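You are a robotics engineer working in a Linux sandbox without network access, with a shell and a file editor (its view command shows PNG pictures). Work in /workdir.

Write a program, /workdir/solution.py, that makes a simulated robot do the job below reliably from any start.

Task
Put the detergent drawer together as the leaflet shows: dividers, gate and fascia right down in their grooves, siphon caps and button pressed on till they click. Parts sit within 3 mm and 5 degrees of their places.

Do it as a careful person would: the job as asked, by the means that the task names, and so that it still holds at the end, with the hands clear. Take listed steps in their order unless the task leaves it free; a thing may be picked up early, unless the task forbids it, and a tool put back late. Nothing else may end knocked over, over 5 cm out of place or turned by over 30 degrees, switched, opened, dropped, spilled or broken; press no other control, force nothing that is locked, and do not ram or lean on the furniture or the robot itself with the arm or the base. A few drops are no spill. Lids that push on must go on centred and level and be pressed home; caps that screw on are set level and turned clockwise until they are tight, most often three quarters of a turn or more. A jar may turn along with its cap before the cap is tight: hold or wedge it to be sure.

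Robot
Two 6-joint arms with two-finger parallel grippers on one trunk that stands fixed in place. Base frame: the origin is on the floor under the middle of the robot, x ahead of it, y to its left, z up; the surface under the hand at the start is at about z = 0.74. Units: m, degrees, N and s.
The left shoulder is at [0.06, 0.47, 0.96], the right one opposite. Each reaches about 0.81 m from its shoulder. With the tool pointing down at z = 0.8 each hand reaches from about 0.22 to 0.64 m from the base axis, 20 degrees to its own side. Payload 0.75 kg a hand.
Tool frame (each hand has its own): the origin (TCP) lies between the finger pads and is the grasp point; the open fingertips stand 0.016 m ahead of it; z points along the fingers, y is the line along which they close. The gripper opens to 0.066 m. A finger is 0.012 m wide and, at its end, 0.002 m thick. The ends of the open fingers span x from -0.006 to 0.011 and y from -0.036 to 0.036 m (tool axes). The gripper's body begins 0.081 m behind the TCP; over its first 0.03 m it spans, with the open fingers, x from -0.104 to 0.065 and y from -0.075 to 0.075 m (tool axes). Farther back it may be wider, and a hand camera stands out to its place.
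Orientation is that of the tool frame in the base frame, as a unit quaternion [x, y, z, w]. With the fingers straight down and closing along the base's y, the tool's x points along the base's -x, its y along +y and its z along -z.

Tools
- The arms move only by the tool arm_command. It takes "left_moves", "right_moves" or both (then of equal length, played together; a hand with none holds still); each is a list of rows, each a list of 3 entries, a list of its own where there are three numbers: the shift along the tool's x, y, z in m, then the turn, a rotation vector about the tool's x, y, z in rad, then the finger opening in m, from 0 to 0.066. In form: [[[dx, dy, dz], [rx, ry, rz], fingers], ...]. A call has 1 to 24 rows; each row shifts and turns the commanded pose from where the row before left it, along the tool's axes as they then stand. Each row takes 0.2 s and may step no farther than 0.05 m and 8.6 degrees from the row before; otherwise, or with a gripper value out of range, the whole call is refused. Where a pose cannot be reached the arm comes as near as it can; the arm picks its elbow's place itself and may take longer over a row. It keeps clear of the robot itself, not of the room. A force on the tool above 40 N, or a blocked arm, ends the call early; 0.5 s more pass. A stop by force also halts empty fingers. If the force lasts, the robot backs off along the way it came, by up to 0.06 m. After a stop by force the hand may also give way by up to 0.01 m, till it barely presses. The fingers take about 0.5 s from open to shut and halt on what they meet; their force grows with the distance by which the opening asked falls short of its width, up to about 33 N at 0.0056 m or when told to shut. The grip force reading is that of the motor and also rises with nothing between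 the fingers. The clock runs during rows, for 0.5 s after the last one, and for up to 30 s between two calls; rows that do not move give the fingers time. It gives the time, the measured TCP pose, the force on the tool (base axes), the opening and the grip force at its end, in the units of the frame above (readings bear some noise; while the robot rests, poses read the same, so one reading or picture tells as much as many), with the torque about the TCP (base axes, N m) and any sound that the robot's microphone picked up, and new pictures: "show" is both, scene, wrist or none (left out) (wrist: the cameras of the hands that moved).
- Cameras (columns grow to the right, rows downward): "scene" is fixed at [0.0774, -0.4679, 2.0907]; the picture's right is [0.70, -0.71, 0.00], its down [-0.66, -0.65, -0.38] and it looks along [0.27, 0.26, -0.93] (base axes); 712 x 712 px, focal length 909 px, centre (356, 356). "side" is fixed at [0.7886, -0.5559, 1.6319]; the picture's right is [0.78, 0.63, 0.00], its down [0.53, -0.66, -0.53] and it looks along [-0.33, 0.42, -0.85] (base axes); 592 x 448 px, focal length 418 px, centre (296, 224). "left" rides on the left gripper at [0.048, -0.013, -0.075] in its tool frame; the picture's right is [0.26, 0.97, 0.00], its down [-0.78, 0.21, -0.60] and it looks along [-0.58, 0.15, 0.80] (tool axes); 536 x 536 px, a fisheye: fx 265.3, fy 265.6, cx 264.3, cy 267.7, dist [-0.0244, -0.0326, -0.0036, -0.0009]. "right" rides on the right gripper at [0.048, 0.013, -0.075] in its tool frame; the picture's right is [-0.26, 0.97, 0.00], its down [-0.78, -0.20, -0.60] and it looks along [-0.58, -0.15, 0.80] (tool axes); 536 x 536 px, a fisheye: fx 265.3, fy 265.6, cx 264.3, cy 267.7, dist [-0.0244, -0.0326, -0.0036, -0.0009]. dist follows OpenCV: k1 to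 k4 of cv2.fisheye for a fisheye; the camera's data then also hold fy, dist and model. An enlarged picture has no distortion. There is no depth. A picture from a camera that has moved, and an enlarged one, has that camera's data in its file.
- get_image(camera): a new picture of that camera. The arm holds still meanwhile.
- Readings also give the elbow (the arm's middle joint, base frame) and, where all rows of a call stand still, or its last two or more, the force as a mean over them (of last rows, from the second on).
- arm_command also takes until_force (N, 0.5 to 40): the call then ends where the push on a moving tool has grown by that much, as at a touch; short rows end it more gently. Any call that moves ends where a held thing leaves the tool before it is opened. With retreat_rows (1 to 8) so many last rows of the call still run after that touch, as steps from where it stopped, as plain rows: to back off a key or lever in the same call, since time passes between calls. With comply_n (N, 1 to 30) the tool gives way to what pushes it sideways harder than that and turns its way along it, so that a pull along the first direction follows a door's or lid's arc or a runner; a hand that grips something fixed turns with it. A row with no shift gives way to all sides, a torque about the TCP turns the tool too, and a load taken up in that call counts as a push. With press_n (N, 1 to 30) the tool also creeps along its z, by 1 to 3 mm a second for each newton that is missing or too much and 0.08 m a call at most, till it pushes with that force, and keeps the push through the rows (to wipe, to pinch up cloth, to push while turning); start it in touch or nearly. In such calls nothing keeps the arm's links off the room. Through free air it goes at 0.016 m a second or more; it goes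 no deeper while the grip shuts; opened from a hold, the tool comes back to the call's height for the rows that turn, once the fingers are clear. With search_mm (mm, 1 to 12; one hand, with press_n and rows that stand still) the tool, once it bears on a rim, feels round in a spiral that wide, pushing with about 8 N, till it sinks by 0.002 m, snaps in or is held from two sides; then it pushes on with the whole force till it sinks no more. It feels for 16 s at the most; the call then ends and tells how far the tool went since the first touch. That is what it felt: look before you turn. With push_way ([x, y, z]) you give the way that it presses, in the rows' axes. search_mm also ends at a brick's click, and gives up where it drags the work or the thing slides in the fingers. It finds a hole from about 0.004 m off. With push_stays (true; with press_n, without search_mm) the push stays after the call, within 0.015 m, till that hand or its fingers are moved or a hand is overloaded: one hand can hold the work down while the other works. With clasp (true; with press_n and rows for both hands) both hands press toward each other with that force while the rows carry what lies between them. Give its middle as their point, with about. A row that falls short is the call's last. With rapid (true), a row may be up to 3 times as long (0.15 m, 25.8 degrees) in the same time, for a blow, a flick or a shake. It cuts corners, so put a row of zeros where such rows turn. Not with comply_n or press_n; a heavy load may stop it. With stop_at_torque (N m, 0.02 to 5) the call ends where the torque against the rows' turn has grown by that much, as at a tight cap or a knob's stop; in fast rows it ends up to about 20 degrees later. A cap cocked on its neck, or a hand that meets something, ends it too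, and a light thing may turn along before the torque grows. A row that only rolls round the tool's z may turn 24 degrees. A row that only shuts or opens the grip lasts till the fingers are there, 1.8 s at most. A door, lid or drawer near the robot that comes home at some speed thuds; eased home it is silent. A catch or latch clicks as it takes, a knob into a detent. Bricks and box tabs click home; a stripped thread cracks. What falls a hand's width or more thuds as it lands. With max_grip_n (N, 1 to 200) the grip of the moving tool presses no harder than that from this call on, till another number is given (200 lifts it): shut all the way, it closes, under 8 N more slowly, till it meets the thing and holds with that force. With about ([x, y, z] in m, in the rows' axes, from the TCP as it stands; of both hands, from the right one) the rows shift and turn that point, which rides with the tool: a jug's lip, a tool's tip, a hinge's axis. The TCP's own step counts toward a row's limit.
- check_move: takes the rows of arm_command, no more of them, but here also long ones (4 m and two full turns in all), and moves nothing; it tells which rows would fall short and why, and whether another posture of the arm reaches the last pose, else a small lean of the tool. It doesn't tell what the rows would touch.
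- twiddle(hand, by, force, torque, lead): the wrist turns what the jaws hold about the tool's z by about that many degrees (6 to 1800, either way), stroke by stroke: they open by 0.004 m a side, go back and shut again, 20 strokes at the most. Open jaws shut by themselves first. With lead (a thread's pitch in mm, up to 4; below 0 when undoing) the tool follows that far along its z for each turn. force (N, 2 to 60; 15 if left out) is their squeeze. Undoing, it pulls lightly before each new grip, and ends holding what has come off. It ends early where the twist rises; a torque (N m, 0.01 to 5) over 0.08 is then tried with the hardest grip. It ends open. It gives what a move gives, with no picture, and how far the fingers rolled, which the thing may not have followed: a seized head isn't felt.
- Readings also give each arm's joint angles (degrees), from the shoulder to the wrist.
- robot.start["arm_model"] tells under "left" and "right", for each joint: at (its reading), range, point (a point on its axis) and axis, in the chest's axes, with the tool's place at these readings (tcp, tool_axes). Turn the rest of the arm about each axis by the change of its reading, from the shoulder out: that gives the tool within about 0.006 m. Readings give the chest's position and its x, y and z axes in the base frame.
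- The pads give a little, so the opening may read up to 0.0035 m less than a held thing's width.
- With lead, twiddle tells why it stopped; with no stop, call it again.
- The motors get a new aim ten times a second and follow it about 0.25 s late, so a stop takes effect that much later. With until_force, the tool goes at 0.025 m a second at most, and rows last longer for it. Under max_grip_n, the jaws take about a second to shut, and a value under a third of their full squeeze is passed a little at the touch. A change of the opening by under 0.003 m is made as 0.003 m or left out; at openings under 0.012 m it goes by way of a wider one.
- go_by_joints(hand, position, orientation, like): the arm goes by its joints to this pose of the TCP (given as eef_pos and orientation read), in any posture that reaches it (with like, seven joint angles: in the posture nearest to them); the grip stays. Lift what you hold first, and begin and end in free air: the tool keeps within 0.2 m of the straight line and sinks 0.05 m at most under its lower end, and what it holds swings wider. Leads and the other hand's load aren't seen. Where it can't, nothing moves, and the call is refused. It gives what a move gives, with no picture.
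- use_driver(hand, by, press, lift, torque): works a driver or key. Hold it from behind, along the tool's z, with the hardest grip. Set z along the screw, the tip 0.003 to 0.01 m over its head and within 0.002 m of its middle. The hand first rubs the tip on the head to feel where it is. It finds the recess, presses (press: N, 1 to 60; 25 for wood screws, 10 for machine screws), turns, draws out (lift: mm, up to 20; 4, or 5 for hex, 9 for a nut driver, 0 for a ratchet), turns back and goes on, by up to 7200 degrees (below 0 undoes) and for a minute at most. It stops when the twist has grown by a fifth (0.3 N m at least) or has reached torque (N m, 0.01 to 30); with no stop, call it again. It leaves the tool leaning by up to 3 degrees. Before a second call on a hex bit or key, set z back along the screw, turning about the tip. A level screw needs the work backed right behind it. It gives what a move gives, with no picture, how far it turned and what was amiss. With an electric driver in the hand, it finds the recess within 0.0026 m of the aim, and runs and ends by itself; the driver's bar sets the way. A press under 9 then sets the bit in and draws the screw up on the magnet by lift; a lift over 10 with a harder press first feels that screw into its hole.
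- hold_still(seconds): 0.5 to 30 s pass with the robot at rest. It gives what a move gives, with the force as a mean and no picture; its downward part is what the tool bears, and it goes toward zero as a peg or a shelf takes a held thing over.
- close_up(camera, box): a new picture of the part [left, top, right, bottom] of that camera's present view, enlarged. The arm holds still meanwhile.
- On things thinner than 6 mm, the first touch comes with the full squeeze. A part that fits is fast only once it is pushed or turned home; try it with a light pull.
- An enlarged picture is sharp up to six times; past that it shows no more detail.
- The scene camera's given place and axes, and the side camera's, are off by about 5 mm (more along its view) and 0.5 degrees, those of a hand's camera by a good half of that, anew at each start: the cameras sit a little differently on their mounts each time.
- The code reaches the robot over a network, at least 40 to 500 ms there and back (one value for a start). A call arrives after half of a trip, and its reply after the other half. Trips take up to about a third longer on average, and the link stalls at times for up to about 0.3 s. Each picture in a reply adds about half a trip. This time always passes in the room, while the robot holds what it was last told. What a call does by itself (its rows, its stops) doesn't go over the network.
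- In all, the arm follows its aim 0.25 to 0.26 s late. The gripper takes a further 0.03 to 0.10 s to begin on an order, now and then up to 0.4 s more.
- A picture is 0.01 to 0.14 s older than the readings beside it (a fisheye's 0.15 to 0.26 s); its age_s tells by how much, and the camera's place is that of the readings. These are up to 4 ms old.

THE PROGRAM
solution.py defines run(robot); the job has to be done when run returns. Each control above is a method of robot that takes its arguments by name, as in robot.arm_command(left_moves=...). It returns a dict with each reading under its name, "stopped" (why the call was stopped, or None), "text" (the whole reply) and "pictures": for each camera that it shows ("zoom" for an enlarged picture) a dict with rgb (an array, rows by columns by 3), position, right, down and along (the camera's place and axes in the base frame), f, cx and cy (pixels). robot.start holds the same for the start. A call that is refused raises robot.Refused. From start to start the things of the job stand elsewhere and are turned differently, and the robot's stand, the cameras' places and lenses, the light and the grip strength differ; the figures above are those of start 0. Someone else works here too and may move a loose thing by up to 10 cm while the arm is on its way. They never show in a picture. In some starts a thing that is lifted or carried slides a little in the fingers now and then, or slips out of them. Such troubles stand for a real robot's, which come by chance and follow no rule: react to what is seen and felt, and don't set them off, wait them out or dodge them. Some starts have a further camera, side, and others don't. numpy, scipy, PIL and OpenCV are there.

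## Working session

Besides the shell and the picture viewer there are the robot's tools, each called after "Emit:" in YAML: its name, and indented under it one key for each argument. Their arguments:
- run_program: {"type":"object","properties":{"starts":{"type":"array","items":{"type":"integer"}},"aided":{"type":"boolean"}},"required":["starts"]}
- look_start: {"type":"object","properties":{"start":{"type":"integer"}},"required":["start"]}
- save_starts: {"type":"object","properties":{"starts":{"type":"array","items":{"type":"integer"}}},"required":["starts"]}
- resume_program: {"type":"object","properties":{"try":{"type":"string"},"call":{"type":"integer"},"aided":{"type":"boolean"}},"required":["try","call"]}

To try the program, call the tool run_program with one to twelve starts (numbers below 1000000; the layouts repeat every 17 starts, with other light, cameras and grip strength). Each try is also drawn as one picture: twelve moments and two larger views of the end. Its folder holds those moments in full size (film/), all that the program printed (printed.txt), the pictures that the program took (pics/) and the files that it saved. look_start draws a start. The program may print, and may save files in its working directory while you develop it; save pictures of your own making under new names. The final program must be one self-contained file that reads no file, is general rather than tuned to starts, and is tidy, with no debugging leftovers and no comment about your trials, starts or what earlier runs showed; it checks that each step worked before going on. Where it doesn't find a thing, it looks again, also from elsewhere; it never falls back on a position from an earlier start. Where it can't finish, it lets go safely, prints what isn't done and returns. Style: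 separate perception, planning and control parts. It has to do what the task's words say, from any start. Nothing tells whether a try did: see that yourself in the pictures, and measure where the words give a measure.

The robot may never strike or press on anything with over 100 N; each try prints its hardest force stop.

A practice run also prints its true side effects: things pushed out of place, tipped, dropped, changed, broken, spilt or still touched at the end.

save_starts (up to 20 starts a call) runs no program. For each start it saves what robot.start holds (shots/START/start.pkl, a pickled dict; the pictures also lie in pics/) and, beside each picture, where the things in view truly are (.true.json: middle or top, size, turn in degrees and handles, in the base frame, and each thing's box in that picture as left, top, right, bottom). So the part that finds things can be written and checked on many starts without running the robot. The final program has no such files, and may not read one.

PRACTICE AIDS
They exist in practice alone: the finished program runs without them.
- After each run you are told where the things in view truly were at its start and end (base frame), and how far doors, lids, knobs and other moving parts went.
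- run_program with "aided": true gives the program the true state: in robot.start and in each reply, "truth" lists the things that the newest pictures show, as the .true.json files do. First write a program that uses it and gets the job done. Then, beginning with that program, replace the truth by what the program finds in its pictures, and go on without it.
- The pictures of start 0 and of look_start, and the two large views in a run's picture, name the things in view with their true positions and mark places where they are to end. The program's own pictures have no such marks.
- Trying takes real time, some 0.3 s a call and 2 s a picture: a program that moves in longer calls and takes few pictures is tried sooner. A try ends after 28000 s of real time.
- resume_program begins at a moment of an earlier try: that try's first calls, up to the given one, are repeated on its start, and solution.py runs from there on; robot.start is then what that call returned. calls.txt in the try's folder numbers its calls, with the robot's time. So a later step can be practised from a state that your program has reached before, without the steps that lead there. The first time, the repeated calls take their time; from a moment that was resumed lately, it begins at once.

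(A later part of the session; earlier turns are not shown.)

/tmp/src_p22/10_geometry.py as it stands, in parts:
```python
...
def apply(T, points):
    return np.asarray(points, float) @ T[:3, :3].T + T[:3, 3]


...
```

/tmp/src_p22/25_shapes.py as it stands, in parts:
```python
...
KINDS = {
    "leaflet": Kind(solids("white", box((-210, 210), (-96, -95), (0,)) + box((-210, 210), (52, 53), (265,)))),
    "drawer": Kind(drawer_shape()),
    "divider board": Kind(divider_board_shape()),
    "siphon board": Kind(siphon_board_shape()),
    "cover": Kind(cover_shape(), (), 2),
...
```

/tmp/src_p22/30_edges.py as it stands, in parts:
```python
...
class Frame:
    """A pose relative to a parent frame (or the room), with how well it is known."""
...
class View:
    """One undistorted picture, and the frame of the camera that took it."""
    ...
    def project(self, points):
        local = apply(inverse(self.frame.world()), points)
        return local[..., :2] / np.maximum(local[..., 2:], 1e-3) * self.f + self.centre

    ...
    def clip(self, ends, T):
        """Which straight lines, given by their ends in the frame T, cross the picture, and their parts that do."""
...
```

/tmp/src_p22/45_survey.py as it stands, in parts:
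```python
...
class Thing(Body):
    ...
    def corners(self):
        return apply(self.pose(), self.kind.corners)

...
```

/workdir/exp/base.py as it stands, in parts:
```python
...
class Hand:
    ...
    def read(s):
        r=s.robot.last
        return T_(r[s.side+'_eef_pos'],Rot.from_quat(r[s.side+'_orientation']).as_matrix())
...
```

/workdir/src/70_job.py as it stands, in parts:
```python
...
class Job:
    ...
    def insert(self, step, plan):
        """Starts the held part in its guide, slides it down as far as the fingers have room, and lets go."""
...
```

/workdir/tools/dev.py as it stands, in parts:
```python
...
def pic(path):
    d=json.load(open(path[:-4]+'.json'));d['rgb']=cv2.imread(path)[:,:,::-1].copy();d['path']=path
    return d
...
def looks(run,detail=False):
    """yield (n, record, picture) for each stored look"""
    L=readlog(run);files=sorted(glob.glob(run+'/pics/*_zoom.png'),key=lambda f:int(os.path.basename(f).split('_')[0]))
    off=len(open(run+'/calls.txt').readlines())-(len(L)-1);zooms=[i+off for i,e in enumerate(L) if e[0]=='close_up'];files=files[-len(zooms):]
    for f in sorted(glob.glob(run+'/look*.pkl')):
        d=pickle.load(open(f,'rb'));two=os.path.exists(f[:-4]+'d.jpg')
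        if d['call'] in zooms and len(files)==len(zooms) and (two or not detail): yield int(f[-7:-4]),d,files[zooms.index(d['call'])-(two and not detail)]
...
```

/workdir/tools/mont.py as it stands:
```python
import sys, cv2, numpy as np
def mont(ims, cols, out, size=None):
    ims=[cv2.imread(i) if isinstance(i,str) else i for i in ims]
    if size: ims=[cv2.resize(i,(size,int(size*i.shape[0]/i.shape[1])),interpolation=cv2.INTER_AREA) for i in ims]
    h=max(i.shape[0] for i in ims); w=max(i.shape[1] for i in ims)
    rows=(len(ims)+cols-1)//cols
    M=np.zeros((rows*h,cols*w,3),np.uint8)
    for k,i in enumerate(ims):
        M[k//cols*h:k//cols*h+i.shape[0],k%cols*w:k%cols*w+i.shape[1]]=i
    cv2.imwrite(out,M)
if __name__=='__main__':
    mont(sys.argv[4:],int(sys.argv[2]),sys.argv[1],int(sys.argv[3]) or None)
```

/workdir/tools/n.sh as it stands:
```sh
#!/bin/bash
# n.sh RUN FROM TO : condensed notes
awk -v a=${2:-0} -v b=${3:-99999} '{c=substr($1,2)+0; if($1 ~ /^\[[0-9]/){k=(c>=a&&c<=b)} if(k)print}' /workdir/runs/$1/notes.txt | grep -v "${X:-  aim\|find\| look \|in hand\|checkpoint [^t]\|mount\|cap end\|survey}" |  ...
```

```bash
cd /workdir && cat tools/v.sh exp/zl.py; tools/n.sh 040_start101 153 170 | cut -c1-200
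```

```text
#!/bin/bash
# v.sh RUN COLS SIZE n1 n2d ...
cd /workdir; r=$1; c=$2; s=$3; shift 3; rm -f view/a.png; f=""
for n in "$@"; do k=${n%d}; d=""; [ $k != $n ] && d=d; f="$f $(printf runs/$r/look%03d$d.jpg $k)"; done
python3 tools/mont.py view/a.png $c $s $f
"""crops round one thing of the looks as the run drew them: RUN name looks…"""
import sys,re;sys.path.insert(0,'tools');sys.path.insert(0,'exp')
from cross import *
ims=[]
name=sys.argv[1]
for a in sys.argv[2:]:
  run,ns=a.split(':');ns=[int(x) for x in ns.split(',')]
  for n,d,f in looks('runs/'+run):
    if n not in ns: continue
    tool,v,th,D=rebuild(d,f);t=sorted([t for t in th if t.name==name],key=lambda t:not t.held)[0]
    im=cv2.imread('runs/%s/look%03d.jpg'%(run,n));k=im.shape[0]/v.size[1]
    c=(v.project(t.middle()[None])[0]*k).astype(int);r=int(min(2.6*t.kind.radius,.09)*v.f*k/norm(t.middle()-v.frame.world()[:3,3]))
    c=np.clip(c,0,im.shape[1::-1]);im=cv2.resize(cv2.copyMakeBorder(im,r,r,r,r,0)[c[1]:c[1]+2*r,c[0]:c[0]+2*r],(460,460),interpolation=cv2.INTER_AREA)
    cv2.putText(im,'%s:%d'%(run[9:],n),(5,25),0,.8,(255,0,255),2);fn='view/t%d.png'%len(ims);cv2.imwrite(fn,im);ims.append(fn)
mont(ims,min(6,len(ims)),'view/a.png',310)
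[153 363s] watched [-0.14 0.23 1.15 0.23 1.59 -0.22] [51. 46. 42. 22. 19. 19. 15. 11. 10. 5. -3. -9.]
[153 363s] rel [ 1.32 -5.23 3.68 0.88 -5. 8.58] 2.2
[156 367s] watched [ 0.67 0.02 -0.02 -0.16 0.64 -0.36] [47. 44. 25. 22. 19. 16. 12. 10. 5. -1. -6. -8.]
[156 367s] rel [-0.39 -4.94 2.36 -0.35 -4.79 6.43] 0.9
[159 372s] watched [ 0.53 -0.34 -1.38 -0.23 -0.1 0.12] [44. 40. 26. 16. 13. 11. 9. 7. 5. 2. -0. -9.]
[159 372s] rel [-0.32 0.36 -5.72 -0.46 0.58 -0.93] 1.6
[162 376s] watched [ 0.21 -0.02 0.01 -0.02 0.46 -0.05] [43. 38. 29. 23. 20. 17. 15. 11. 8. 4. 1. -7.]
[162 376s] rel [-0.26 0.24 -5.8 -0.39 0.47 -0.84] 1.7
[165 380s] watched [ 0.12 0. 0.02 -0.01 0.53 -0.07] [45. 31. 27. 22. 18. 15. 13. 9. 7. 3. -0. -8.]
[165 380s] rel [ 0.09 0.13 -5.29 0.14 0.35 -0.44] 1.5
[168 384s] watched [-0.01 0.04 0.08 0.02 0.48 -0.08] [47. 42. 28. 21. 18. 17. 15. 11. 8. 3. 1. -8.]
[168 384s] rel [ 0.12 -0.18 -5.13 0.39 0.04 -0.32] 1.6
```

```bash
cd /workdir && grep -n "look" runs/040_start101/notes.txt | awk -F'[][ ]' '$2>=156 && $2<=216' | cut -c1-150 | head -40; ls runs/040_start101/pics | head -100 | tr '\n' ' '
```

```text
91:[156 367s] look 53 [-0.26  0.74  0.96 -0.07  0.31 -0.07] drawe:0.54 divid:0.00 long :0.50 short:0.66 short:0.65
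95:[158 372s] look 54 [ 0.23  0.07 -0.05 -0.2  -0.08  0.04] drawe:0.71 sipho:0.68 divid:0.00 long :0.49 short:0.60 short:0.75
96:[159 372s] look 55 [-0.03 -1.7  -0.59 -0.01 -0.2   0.02] drawe:0.71 divid:0.00 long :0.49 short:0.60 short:0.75
99:[161 376s] look 56 [ 0.01  0.05  0.05 -0.03 -0.06 -0.02] drawe:0.72 sipho:0.71 divid:0.00 long :0.51 short:0.62 short:0.72
100:[162 376s] look 57 [ 0.08 -0.8  -0.77 -0.16  0.06  0.06] drawe:0.72 divid:0.00 long :0.51 short:0.62 short:0.72
103:[164 380s] look 58 [ 0.08 -0.02  0.06  0.07  0.01  0.09] drawe:0.72 sipho:0.72 long :0.51 short:0.61 short:0.72
104:[165 380s] look 59 [ 0.3   0.43 -0.21  0.07 -0.05 -0.02] drawe:0.72 divid:0.00 long :0.51 short:0.61 short:0.72
107:[167 384s] look 60 [ 0.28 -0.04 -0.12 -0.1  -0.09 -0.08] drawe:0.73 sipho:0.73 divid:0.00 long :0.51 short:0.62 short:0.72
108:[168 384s] look 61 [-0.58 -0.21  0.12 -0.05  0.06  0.04] drawe:0.73 divid:0.00 long :0.51 short:0.62 short:0.72
112:[171 391s] look 62 [ 0.48  0.13 -0.17 -0.21 -0.03 -0.09] drawe:0.73 sipho:0.77 long :0.50 short:0.65 short:0.71
113:[172 391s] look 63 [-1.33 -0.34  1.23  0.02  0.07 -0.06] drawe:0.73 divid:0.00 long :0.50 short:0.65 short:0.71
117:[174 396s] look 64 [ 0.4   0.18 -0.04  0.02 -0.04  0.02] drawe:0.72 sipho:0.75 long :0.52 short:0.66 short:0.70
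118:[175 396s] look 65 [ 0.9   0.08 -0.42 -0.02 -0.06  0.07] drawe:0.72 divid:0.00 long :0.52 short:0.66 short:0.70
127:[182 412s] look 66 [-0.34 -0.01  0.03 -0.03  0.   -0.07] drawe:0.73 sipho:0.75 long :0.52 short:0.67 short:0.70
128:[183 412s] look 67 [-0.42 -0.25 -0.1  -0.02  0.05 -0.02] drawe:0.73 divid:0.00 long :0.52 short:0.67 short:0.70
133:[186 419s] look 68 [-0.21 -0.12 -0.13  0.02  0.01  0.02] drawe:0.73 sipho:0.74 long :0.50 short:0.61 short:0.70
134:[187 419s] look 69 [-0.22 -0.26  0.26 -0.02  0.02 -0.02] drawe:0.73 divid:0.00 long :0.50 short:0.61 short:0.70
138:[189 424s] look 70 [-0.1   0.04  0.26 -0.03  0.11 -0.01] drawe:0.73 sipho:0.69 divid:0.00 long :0.52 short:0.65 short:0.70
139:[190 424s] look 71 [ 0.52 -0.45  0.03 -0.02 -0.01 -0.08] drawe:0.73 divid:0.00 long :0.52 short:0.65 short:0.70
144:[192 431s] look 72 [ 0.5   0.   -0.43  0.01 -0.02 -0.15] drawe:0.59 divid:0.91 long :0.23 short:0.75
145:[193 431s] look 73 [-2.52  0.02  1.9   0.11  0.09 -0.17] drawe:0.59 divid:0.91 long :0.23 short:0.22 short:0.75
149:[196 440s] look 74 [-0.5   0.3  -1.29 -0.22  0.18 -0.11] drawe:0.56 sipho:0.66 divid:0.74 long :0.38 short:0.65 short:0.43
150:[197 440s] look 75 [ 0.1  -1.13  0.65 -0.07  0.02 -0.17] drawe:0.56 divid:0.74 long :0.38 short:0.65 short:0.43
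154:[199 445s] look 76 [ 0.47  0.54  0.99  0.19 -0.04  0.06] drawe:0.73 sipho:0.76 long :0.53 short:0.65 short:0.61
155:[200 445s] look 77 [-0.67  0.53 -1.02 -0.01  0.14  0.13] drawe:0.73 divid:0.00 long :0.53 short:0.65 short:0.61
160:[203 452s] look 78 [ 0.23 -0.24 -0.12 -0.13 -0.07 -0.11] drawe:0.74 sipho:0.74 divid:0.88 long :0.53 short:0.59 short:0.65
161:[204 452s] look 79 [-0.36  0.27 -0.01  0.05  0.02 -0.02] drawe:0.74 divid:0.88 long :0.53 short:0.59 short:0.65
165:[206 457s] look 80 [ 0.22  0.22 -0.2   0.01 -0.05 -0.05] drawe:0.72 sipho:0.73 divid:0.92 long :0.51 short:0.58 short:0.66
166:[207 457s] look 81 [ 0.43  0.41 -0.09  0.03 -0.07  0.05] drawe:0.72 divid:0.92 long :0.51 short:0.58 short:0.66
169:[209 461s] look 82 [ 0.05 -0.27  0.26  0.07  0.1   0.11] drawe:0.72 sipho:0.73 divid:0.92 long :0.53 short:0.59 short:0.74
170:[210 461s] look 83 [-0.   -0.    0.29  0.01  0.01  0.01] drawe:0.72 divid:0.92 long :0.53 short:0.59 short:0.74
173:[212 465s] look 84 [ 0.05 -0.08  0.11 -0.06 -0.05 -0.08] drawe:0.72 sipho:0.73 divid:0.92 long :0.54 short:0.59 short:0.71
174:[213 465s] look 85 [-0.22 -0.11 -0.3  -0.03  0.04 -0.01] drawe:0.72 divid:0.92 long :0.54 short:0.59 short:0.71
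177:[215 469s] look 86 [-0.07 -0.16  0.31  0.14 -0.03  0.06] drawe:0.72 sipho:0.73 divid:0.92 long :0.53 short:0.58 short:0.68
178:[216 469s] look 87 [ 0.05  0.04 -0.12  0.01 -0.03 -0.  ] drawe:0.72 divid:0.92 long :0.53 short:0.58 short:0.68
116_zoom.json 116_zoom.png 117_zoom.json 117_zoom.png 118_zoom.json 118_zoom.png 120_zoom.json 120_zoom.png 121_zoom.json 121_zoom.png 124_zoom.json 124_zoom.png 125_zoom.json 125_zoom.png 127_zoom.json 127_zoom.png 128_zoom.json 128_zoom.png 130_zoom.json 130_zoom.png 131_zoom.json 131_zoom.png 135_zoom.json 135_zoom.png 136_zoom.json 136_zoom.png 138_zoom.json 138_zoom.png 139_zoom.json 139_zoom.png 144_zoom.json 144_zoom.png 145_zoom.json 145_zoom.png 147_zoom.json 147_zoom.png 148_zoom.json 148_zoom.png 151_zoom.json 151_zoom.png 152_zoom.json 152_zoom.png 155_zoom.json 155_zoom.png 163_zoom.json 163_zoom.png 166_zoom.json 166_zoom.png 168_zoom.json 168_zoom.png 172_zoom.json 172_zoom.png 173_zoom.json 173_zoom.png 178_zoom.json 178_zoom.png 179_zoom.json 179_zoom.png 180_zoom.json 180_zoom.png 183_zoom.json 183_zoom.png 184_zoom.json 184_zoom.png 186_zoom.json 186_zoom.png 187_zoom.json 187_zoom.png 189_zoom.json 189_zoom.png 190_zoom.json 190_zoom.png 192_zoom.json 192_zoom.png 193_zoom.json 193_zoom.png 195_zoom.json 195_zoom.png 197_zoom.json 197_zoom.png 199_zoom.json 199_zoom.png 200_zoom.json 200_zoom.png 202_zoom.json 202_zoom.png 203_zoom.json 203_zoom.png 206_zoom.json 206_zoom.png 207_zoom.json 207_zoom.png 209_zoom.json 209_zoom.png 210_zoom.json 210_zoom.png 218_zoom.json 218_zoom.png 219_zoom.json 219_zoom.png 
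```

```bash
cd /workdir && tools/v.sh 040_start101 2 780 61 61d 87 87d
```

```text
(no output)
```

View /workdir/view/a.png

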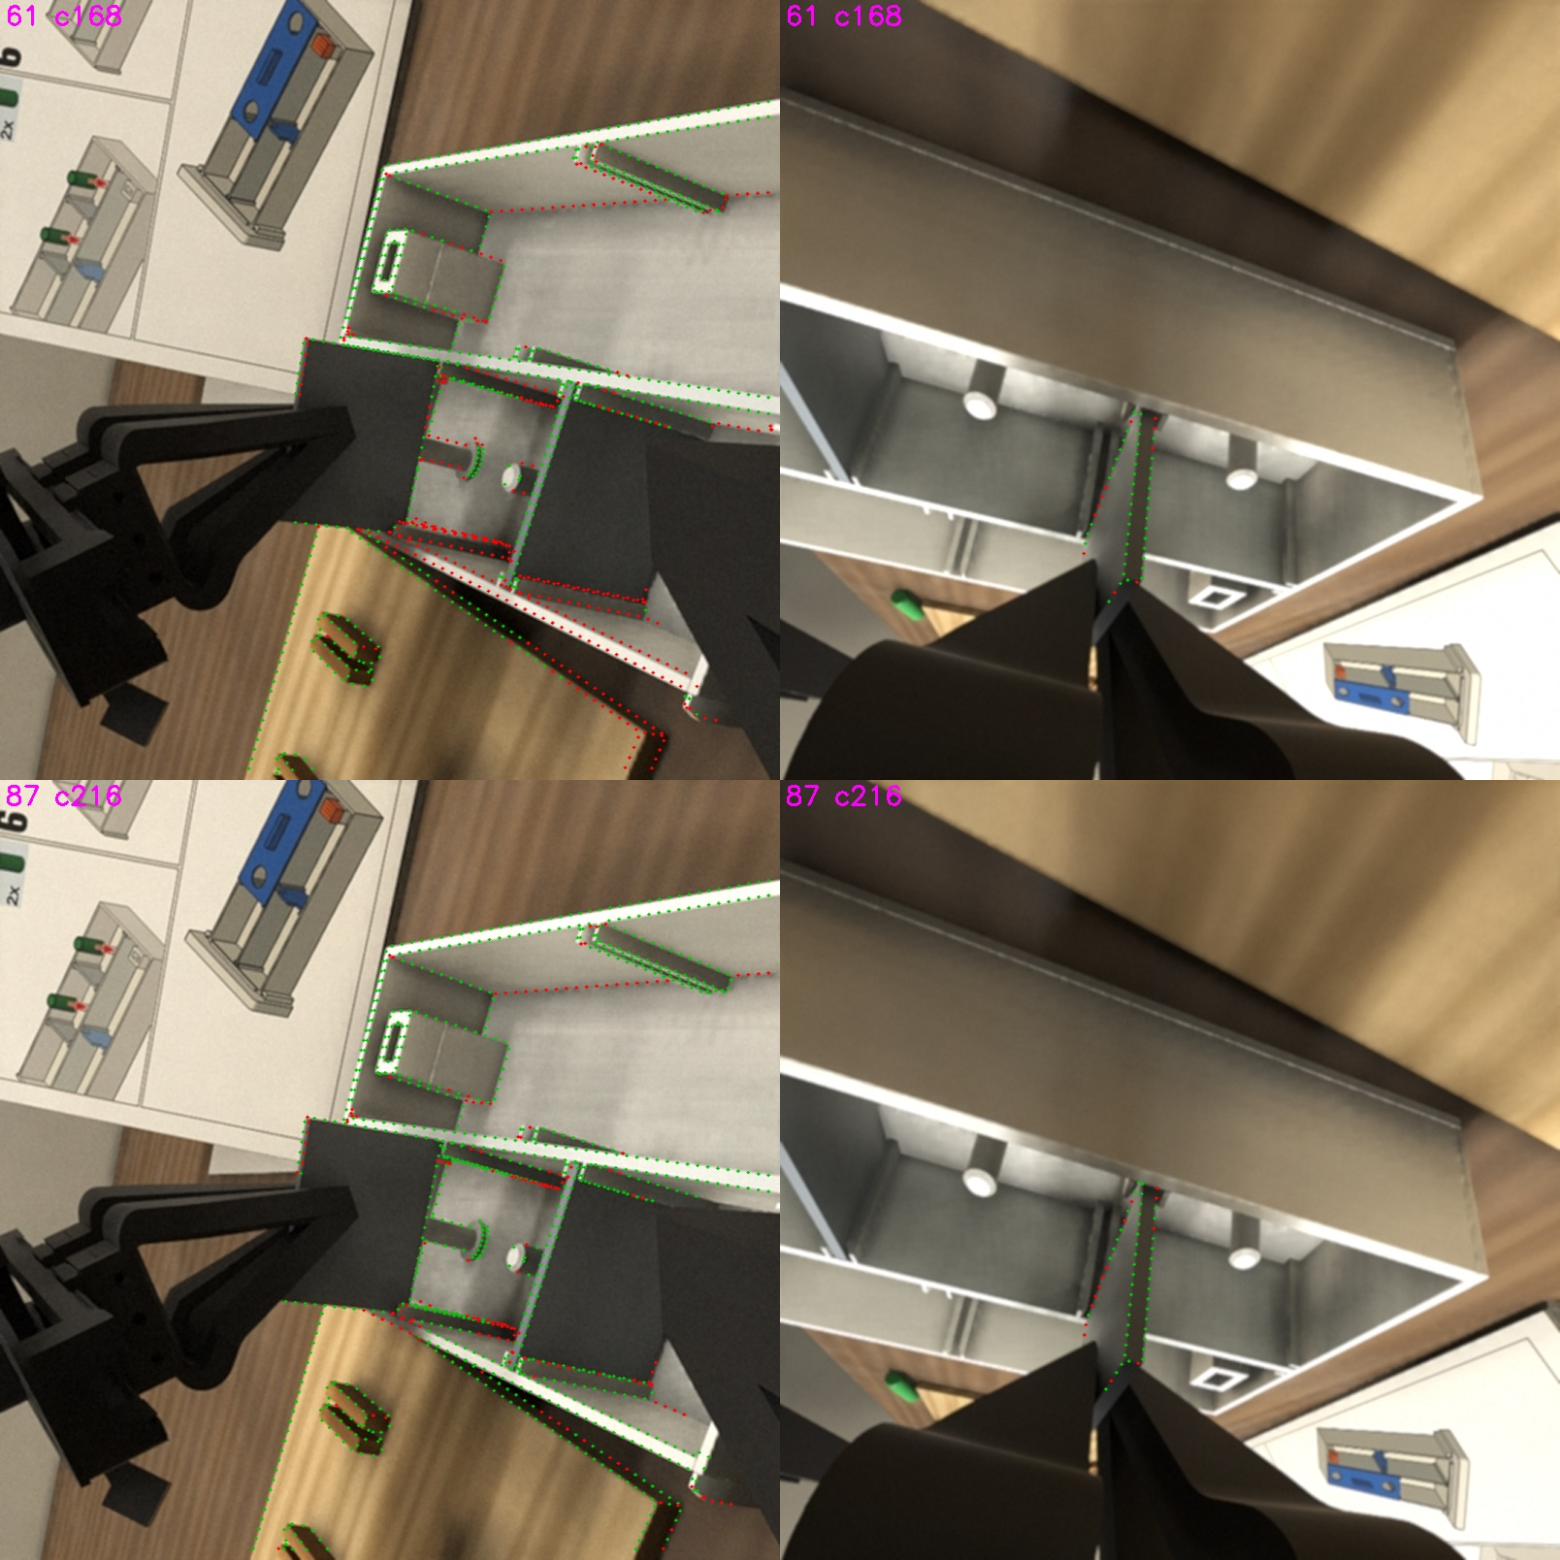

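```bash
cd /workdir && sed -n 1,30p exp/cross.py; cat tools/dev.py | head -50; grep -n "close_up" runs/040_start101/calls.txt | sed -n 70,76p; ls runs/040_start101/pics/*.png | wc -l
```

```text
import sys,time;sys.path.insert(0,'tools')
from dev import *
globals().update(load_src('47'))
def rebuild(d,f):
    tool=Frame(d['tool']);cam=Frame(inverse(d['tool'])@d['camera'],tool)
    v=View(pic(f),cam);v.blockers=[Body(finger_shapes(d['width']),tool)]
    th=[]
    for name,T,h,s in d['things']:
        t=Thing(name,T);t.grip,t.seated=(inverse(T)@d["tool"] if h else None),s;th.append(t)
    D=[t for t in th if t.name=='drawer']
    for t in th:
        if t.held: t.attach(tool,inverse(tool.T)@t.pose())
        elif t.seated and D: t.attach(D[0].frame,inverse(D[0].pose())@t.pose())
    return tool,v,th,D and D[0]
if __name__=='__main__':
  for run in sys.argv[1:]:
    for n,d,f in looks(run):
        if n%3: continue
        tool,v,th,D=rebuild(d,f)
        if not D or D.held: continue
        T=D.frame.T;out=[];t0=time.time()
        for dx in (0,-3,3,-6,6,-9,9,-12,12):
            D.frame.T=T@pose((dx*MM,0,0));D.loosen(2,.05,.1,.5)
            o=fit([v],[t for t in th if D.frame in t.frame.chain()],[D.frame],th,0.002,0.002)
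            out.append((o.merit(D),difference(T,D.frame.T)[0]/MM,o.score(D),o.score(D,lambda e:np.abs(e.along[:,0])<.5),o._tally(D,lambda e:np.abs(e.along[:,0])<.5)[0]))
        out=np.array(out);b=out[:,0].argmax();riv=out[np.abs(out[:,1]-out[b,1])>1.5]
        if out[0,4]>10: print(run[-7:],n,'here',out[0].round(2),'best',out[b].round(2) if abs(out[b,1]-out[0,1])>1 else '', 'rival',riv[riv[:,0].argmax()][[0,1,3]].round(2) if len(riv) else '',round(time.time()-t0,1))
import glob, json, os, sys, pickle
import numpy as np, cv2
np.set_printoptions(precision=3,suppress=True,linewidth=170)
def load_src(upto='99'):
    g={'__name__':'sol'}
    for f in sorted(glob.glob('/workdir/src/*.py')):
        if os.path.basename(f)[:2]<=upto: exec(compile(open(f).read(),f,'exec'),g)
    g.pop('__name__');return g
def pic(path):
    d=json.load(open(path[:-4]+'.json'));d['rgb']=cv2.imread(path)[:,:,::-1].copy();d['path']=path
    return d
def campose(p):
    T=np.eye(4);R=np.c_[p['right'],p['down'],p['along']];u,_,v=np.linalg.svd(R);T[:3,:3]=u@v;T[:3,3]=p['position'];return T
def draw(view,groups,scale=1,crop=None):
    im=cv2.resize(view.rgb[:,:,::-1],None,fx=scale,fy=scale,interpolation=cv2.INTER_CUBIC)
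    for g in groups:
        if g.view is not view: continue
        T=g.body.frame.world();px=view.project(g.points@T[:3,:3].T+T[:3,3]);s=g.support(1.2*g.pitch)
        for p,q in zip(px,s):
            c=(0,200,0) if q>0.4 else (0,0,255)
            cv2.circle(im,tuple(int(v) for v in ((p+0.5)*scale-0.5)*16),int(16*max(1,scale*0.6)),c,-1,cv2.LINE_AA,4)
    return im
def readlog(run):
    out=[];f=open(run+'/log.pkl','rb')
    while True:
        try: out.append(pickle.load(f))
        except EOFError: return out
sys.path.insert(0,'/workdir/tools')
from mont import mont
def looks(run,detail=False):
    """yield (n, record, picture) for each stored look"""
    L=readlog(run);files=sorted(glob.glob(run+'/pics/*_zoom.png'),key=lambda f:int(os.path.basename(f).split('_')[0]))
    off=len(open(run+'/calls.txt').readlines())-(len(L)-1);zooms=[i+off for i,e in enumerate(L) if e[0]=='close_up'];files=files[-len(zooms):]
    for f in sorted(glob.glob(run+'/look*.pkl')):
        d=pickle.load(open(f,'rb'));two=os.path.exists(f[:-4]+'d.jpg')
        if d['call'] in zooms and len(files)==len(zooms) and (two or not detail): yield int(f[-7:-4]),d,files[zooms.index(d['call'])-(two and not detail)]
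class Replay:
    """fake robot that hands out the stored pictures of a run from a call on"""
    Refused=KeyError
    def __init__(s,run,call):
        s.L=readlog(run);s.i=call;s.start=s.L[0][2]
        zf=sorted(glob.glob(run+'/pics/*_zoom.png'),key=lambda f:int(os.path.basename(f).split('_')[0]))
        sf=sorted(glob.glob(run+'/pics/*_scene.png'),key=lambda f:int(os.path.basename(f).split('_')[0]))
        zi=[i for i,e in enumerate(s.L) if e[0]=='close_up'];si=[i for i,e in enumerate(s.L) if e[0]=='get_image']
        s.files=dict(zip(zi[::-1],zf[::-1]));s.files.update(zip(si[::-1],sf[::-1]));s.surveys=si
    def nxt(s,name,key):
        s.i+=1
        while s.L[s.i][0]!=name: s.i+=1
        r=dict(s.L[s.i][2]);p=dict(r['pictures'][key]);p['rgb']=cv2.imread(s.files[s.i])[:,:,::-1].copy();r['pictures']={key:p};return r
    def get_image(s,camera): return s.nxt('get_image',camera)
162:162 378.1 s close_up
164:164 380.8 s close_up
165:165 381.8 s close_up
167:167 384.5 s close_up
168:168 385.4 s close_up
171:171 391.7 s close_up
172:172 393.1 s close_up
142
```

```bash
cd /workdir && cat > exp/hc.py <<'E'
"""raw side pictures round the feet of a held plate: RUN n…"""
import sys;sys.path.insert(0,'tools');sys.path.insert(0,'exp')
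from cross import *
run=sys.argv[1];ns=[int(x) for x in sys.argv[2:]];ims=[]
for n,d,f in looks('runs/'+run,True):
    if n not in ns: continue
    v=View(pic(f),Frame(d['camera']));name,T,_,_=[t for t in d['things'] if t[2]][0]
    w=KINDS[name].corners[:,0].max()
    for s in (-1,1):
        p=apply(T,np.array([s*w,0,0]));c=v.project(p[None])[0].astype(int);r=int(0.014*v.f/norm(p-d['camera'][:3,3]))
        im=cv2.imread(f);im=np.clip(255*(im/255.)**0.7,0,255).astype(np.uint8);im=cv2.resize(cv2.copyMakeBorder(im,r,r,r,r,0)[c[1]:c[1]+2*r,c[0]:c[0]+2*r],(400,400),interpolation=cv2.INTER_CUBIC)
        cv2.putText(im,'%d %d %dpx'%(n,s,r),(5,25),0,.8,(255,0,255),2);fn='view/t%d.png'%len(ims);cv2.imwrite(fn,im);ims.append(fn)
mont(ims,4,'view/a.png',400)
E
rm -f view/a.png; python3 exp/hc.py 040_start101 55 61 71 81 87 79
```

```text
(no output)
```

View /workdir/view/a.png

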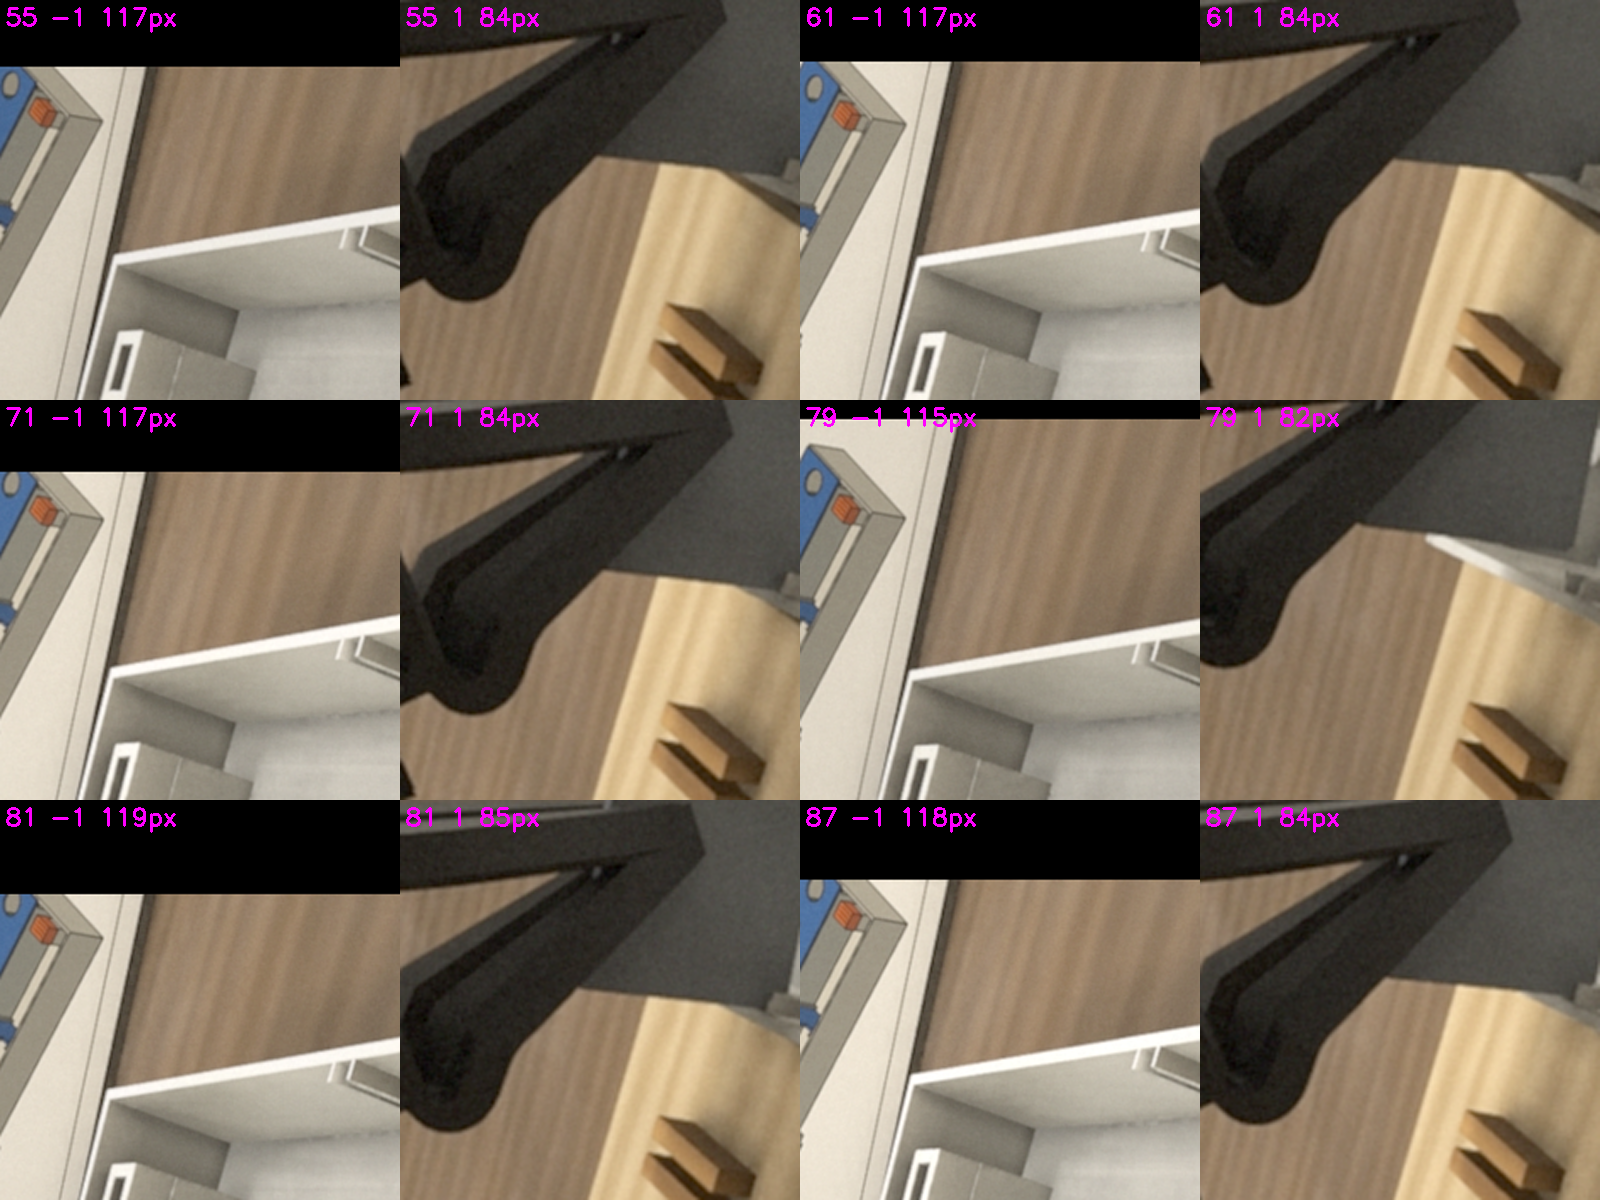

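```bash
cd /workdir && cat > exp/hc.py <<'E'
import sys;sys.path.insert(0,'tools');sys.path.insert(0,'exp')
from cross import *
run=sys.argv[1];ns=[int(x) for x in sys.argv[2:]];ims=[]
for n,d,f in looks('runs/'+run,True):
    if n not in ns: continue
    for c in ((440,362),(405,525)):
        im=cv2.imread(f);c=(np.array(c)*im.shape[0]/780).astype(int);r=int(im.shape[0]*0.05)
        im=np.clip(255*(im/255.)**0.7,0,255).astype(np.uint8);im=cv2.resize(cv2.copyMakeBorder(im,r,r,r,r,0)[c[1]:c[1]+2*r,c[0]:c[0]+2*r],(400,400),interpolation=cv2.INTER_CUBIC)
        cv2.putText(im,'%d %dpx'%(n,r),(5,25),0,.8,(255,0,255),2);fn='view/t%d.png'%len(ims);cv2.imwrite(fn,im);ims.append(fn)
mont(ims,4,'view/a.png',400)
E
rm -f view/a.png; python3 exp/hc.py 040_start101 55 61 71 81 87 79
```

```text
(no output)
```

View /workdir/view/a.png

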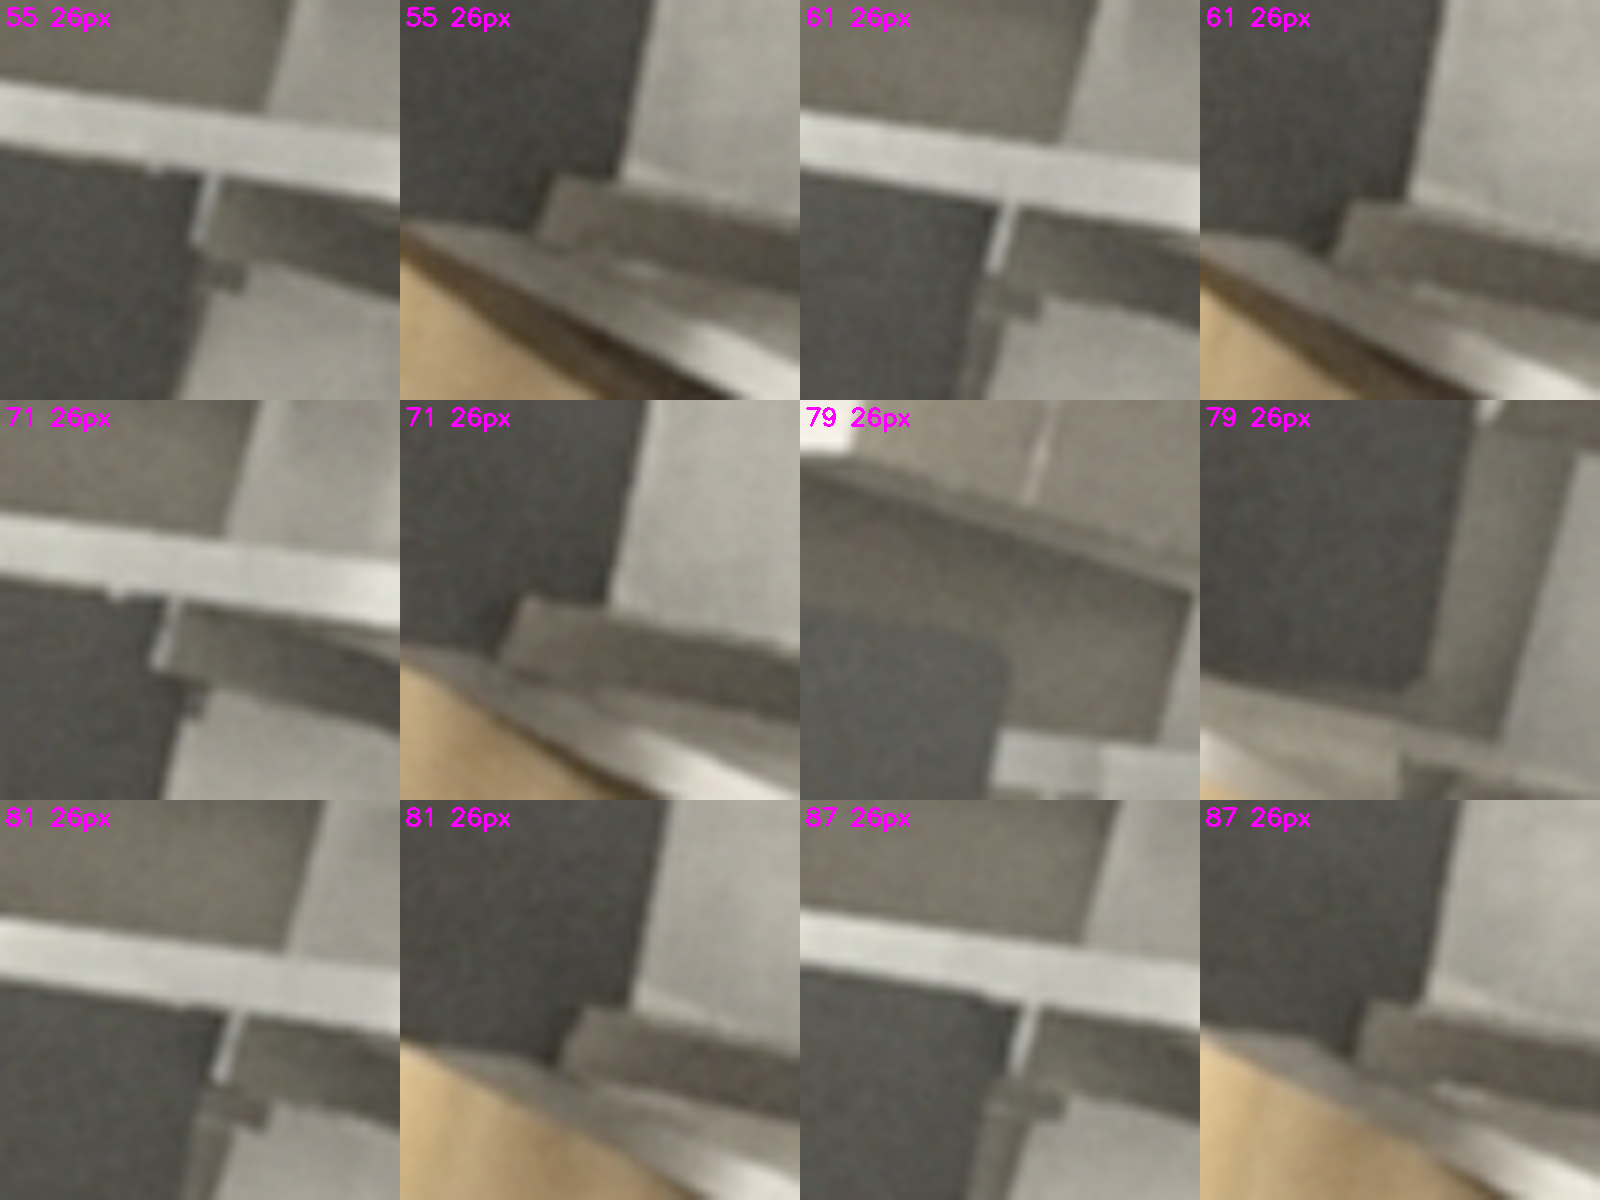

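```bash
cd /workdir && cat > exp/side2.py <<'E'
import sys,re,glob,numpy as np,collections
np.set_printoptions(precision=1,suppress=True,linewidth=200)
rows=[]
for run in sorted(sum([glob.glob('runs/%s*'%a) for a in sys.argv[1:]],[])):
    try: L=open(run+'/notes.txt').read().splitlines()
    except: continue
    name=None;att=[]
    def flush(ok):
        global att
        if name in('short divider','gate'):
          for k,a in enumerate(att):
            a=np.array(a);i=[j for j in range(1,len(a)) if a[j][2]<1.0 or abs(a[j][1])<2.0]
            if not i or i[0]<2: continue
            pre,post=a[i[0]-1],a[i[0]];s=-np.sign(a[1][1])
            good=ok and k==len(att)-1
            rows.append((run[:3]+run[9:],name[:4],k,good,s,s*pre[1]+0.8*pre[2],pre[5]-pre[2],pre[0],pre[3],-post[2],-post[5],s*post[4],post[0],post[3],len(a)-i[0]))
        att=[]
    for l in L:
        m=re.match(r'\[\d+ \d+s\] (.*)',l)
        if not m: continue
        t=m.group(1)
        if t.startswith('next'): flush(False);name=re.match(r'next ([a-z ]+?) (None|-?\d)',t).group(1)
        elif t.startswith('rel'):
            r=np.array(t[t.index('[')+1:t.index(']')].split(),float)
            if min(r[2],r[5])>20: att.append([r]);
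            elif att: att[-1].append(r)
        elif t.startswith('checkpoint released'): flush(True)
        elif t.startswith('TROUBLE'): flush(False)
print('run name k ok side | y@rim tilt x0 x1 | d0 d1 y x0 x1 n')
for r in rows:
    if not r[3] and r[2]<2: print(*r[:4],np.array(r[4:]))
ok=np.array([r[4:] for r in rows if r[3] and r[2]<2]);print('ok',len(ok),ok.mean(0),ok.std(0))
print(np.sort(ok[:,1]))
E
python3 exp/side2.py 036 037 038 039 040
```

```text
run name k ok side | y@rim tilt x0 x1 | d0 d1 y x0 x1 n
runstart49 shor 0 False [ 1.  -0.4  4.5  0.2 -0.  -0.6 -5.2 -4.   0.2  0.4  5. ]
runstart50 shor 0 False [ 1.  -3.1  4.9  0.3  0.1  4.4 -0.3  0.7 -0.1 -0.6  4. ]
runstart50 gate 0 False [ 1.  -3.3  4.6  0.6  0.2  6.   1.4 -0.5 -0.6 -0.8  4. ]
runstart50 gate 1 False [ 1.  -1.9  4.7 -0.1 -0.   4.7  0.5 -0.4 -0.7 -0.5  4. ]
runstart52 shor 0 False [ 1.  -1.9  4.6 -0.2 -0.2  5.1  0.3  0.2 -0.2  0.6  4. ]
runstart52 shor 1 False [ 1.  -2.6  4.6  0.3  0.1  5.9  1.3  0.3 -0.2  0.3  4. ]
runstart52 shor 0 False [ 1.  -2.5  4.7 -0.4 -0.3  5.8  1.2 -0.6  0.3 -0.5  4. ]
runstart52 shor 1 False [ 1.  -2.7  4.8  0.1  0.   5.4  0.8 -0.2  0.4 -0.1  4. ]
runstart52 gate 0 False [ 1.  -3.4  4.8  0.2  0.1  1.8 -1.3  1.1  1.   1.1  2. ]
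runstart52 gate 1 False [ 1.  -2.5  4.7 -0.1  0.   2.4 -2.3  2.   1.2  1.1  2. ]
runstart57 shor 0 False [-1.  -1.6  4.3  0.   0.   5.   0.3  0.8  0.4  1.2  4. ]
runstart57 shor 1 False [-1.  -2.4  4.8 -0.4 -0.2  4.7 -0.4  0.9 -0.1  0.5  4. ]
runstart57 gate 0 False [-1.  -2.7  4.6  0.1  0.1  4.1 -0.5 -0.6  0.4  1.1  4. ]
runstart57 gate 1 False [-1.  -2.3  4.2  0.4  0.2  4.7  0.3 -0.9  0.2  0.6  4. ]
runstart58 shor 0 False [ 1.  -2.5  4.5 -0.4 -0.3  3.5 -1.1 -0.4 -0.4 -1.   4. ]
runstart58 gate 0 False [ 1.  -3.3  4.9 -0.1 -0.1  5.3  1.3 -0.4 -1.4 -1.1  4. ]
runstart62 gate 0 False [ 1.  -2.1  4.5 -0.4 -0.6  3.  -2.2  1.   1.9  1.7  3. ]
runstart62 gate 1 False [ 1.  -3.6  5.5  0.4  0.5  5.3 -0.3  0.7  0.4  0.6  4. ]
runstart67 shor 0 False [ 1.  -3.2  4.6  0.4  0.2  4.9  0.7 -0.4 -0.2 -0.6  4. ]
runstart74 shor 0 False [-1.  -3.4  5.1  0.1 -0.1  5.3 -0.2  1.1  0.3  0.4  4. ]
runstart74 shor 1 False [-1.  -2.5  4.9  0.1  0.2  4.6 -0.4  1.   0.1  0.9  4. ]
runstart74 gate 0 False [-1.  -3.   4.4  0.6  0.4  1.4 -3.4  0.4  0.6  0.6  4. ]
runstart80 shor 0 False [-1.  -3.   4.6 -0.1 -0.1  6.1  1.4 -0.3  0.4 -0.3  4. ]
runstart80 shor 1 False [-1.  -2.3  4.5  0.6  0.5  5.3  1.3  0.2  0.5 -0.3  4. ]
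runstart82 shor 0 False [ 1.  -2.2  4.7 -0.5 -0.4  2.  -3.6  0.2 -0.9 -0.3  2. ]
runstart82 shor 1 False [ 1.  -2.8  4.4 -0.   0.2  5.7  1.1 -0.5 -0.7  0.1  4. ]
runstart82 shor 0 False [ 1.  -1.2  5.7  0.6  1.  -0.1 -5.1 -4.1 -0.   0.1  6. ]
runstart101 shor 0 False [-1.  -3.1  5.5  0.2  0.5  6.6  0.7  2.8  0.2  0.3  3. ]
runstart101 shor 1 False [-1.  -3.7  7.  -0.5 -0.2  8.   0.4  3.  -0.7 -0.1  1. ]
runstart89 gate 0 False [-1.  -2.9  4.5  0.3  0.4  5.   0.1 -0.1  0.2  0.8  4. ]
runstart96 gate 0 False [ 1.  -2.6  5.  -0.1 -0.4  4.8  0.2 -1.3  1.5  1.6  4. ]
runstart97 shor 0 False [-1.  -2.7  4.2  0.4  0.3 -0.6 -5.4 -3.3  0.6  0.4  5. ]
runstart97 shor 1 False [-1.  -3.   4.5  0.   0.2  4.7 -0.  -0.3 -0.1 -0.2  4. ]
runstart101 shor 0 False [-1.  -2.6  4.7 -0.3 -0.3  7.6  3.3 -0.5 -0.1  0.4  2. ]
runstart101 shor 0 False [ 1.  -3.1  4.1 -0.4 -0.3  5.7  0.9  0.6 -0.3 -0.5  4. ]
runstart101 shor 1 False [ 1.  -0.1  4.7  0.3  0.2 -0.7 -5.6 -4.7  0.6  0.7  4. ]
ok 64 [ 0.  -2.5  4.6  0.   0.   7.1  2.6 -0.3 -0.1 -0.1  2.3] [1.  0.7 0.3 0.4 0.4 1.5 1.6 0.6 0.5 0.6 0.6]
[-3.9 -3.6 -3.6 -3.6 -3.5 -3.5 -3.5 -3.4 -3.4 -3.3 -3.3 -3.2 -3.2 -3.1 -3.1 -3.1 -3.  -3.  -3.  -2.9 -2.9 -2.8 -2.8 -2.8 -2.8 -2.8 -2.7 -2.7 -2.7 -2.7 -2.6 -2.6 -2.5 -2.5 -2.5 -2.5 -2.4 -2.4 -2.4
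 -2.3 -2.3 -2.3 -2.2 -2.2 -2.2 -2.2 -2.1 -2.1 -2.1 -2.1 -2.1 -2.  -1.8 -1.8 -1.8 -1.8 -1.7 -1.6 -1.5 -1.3 -1.3 -1.2 -1.2 -0.6]
```

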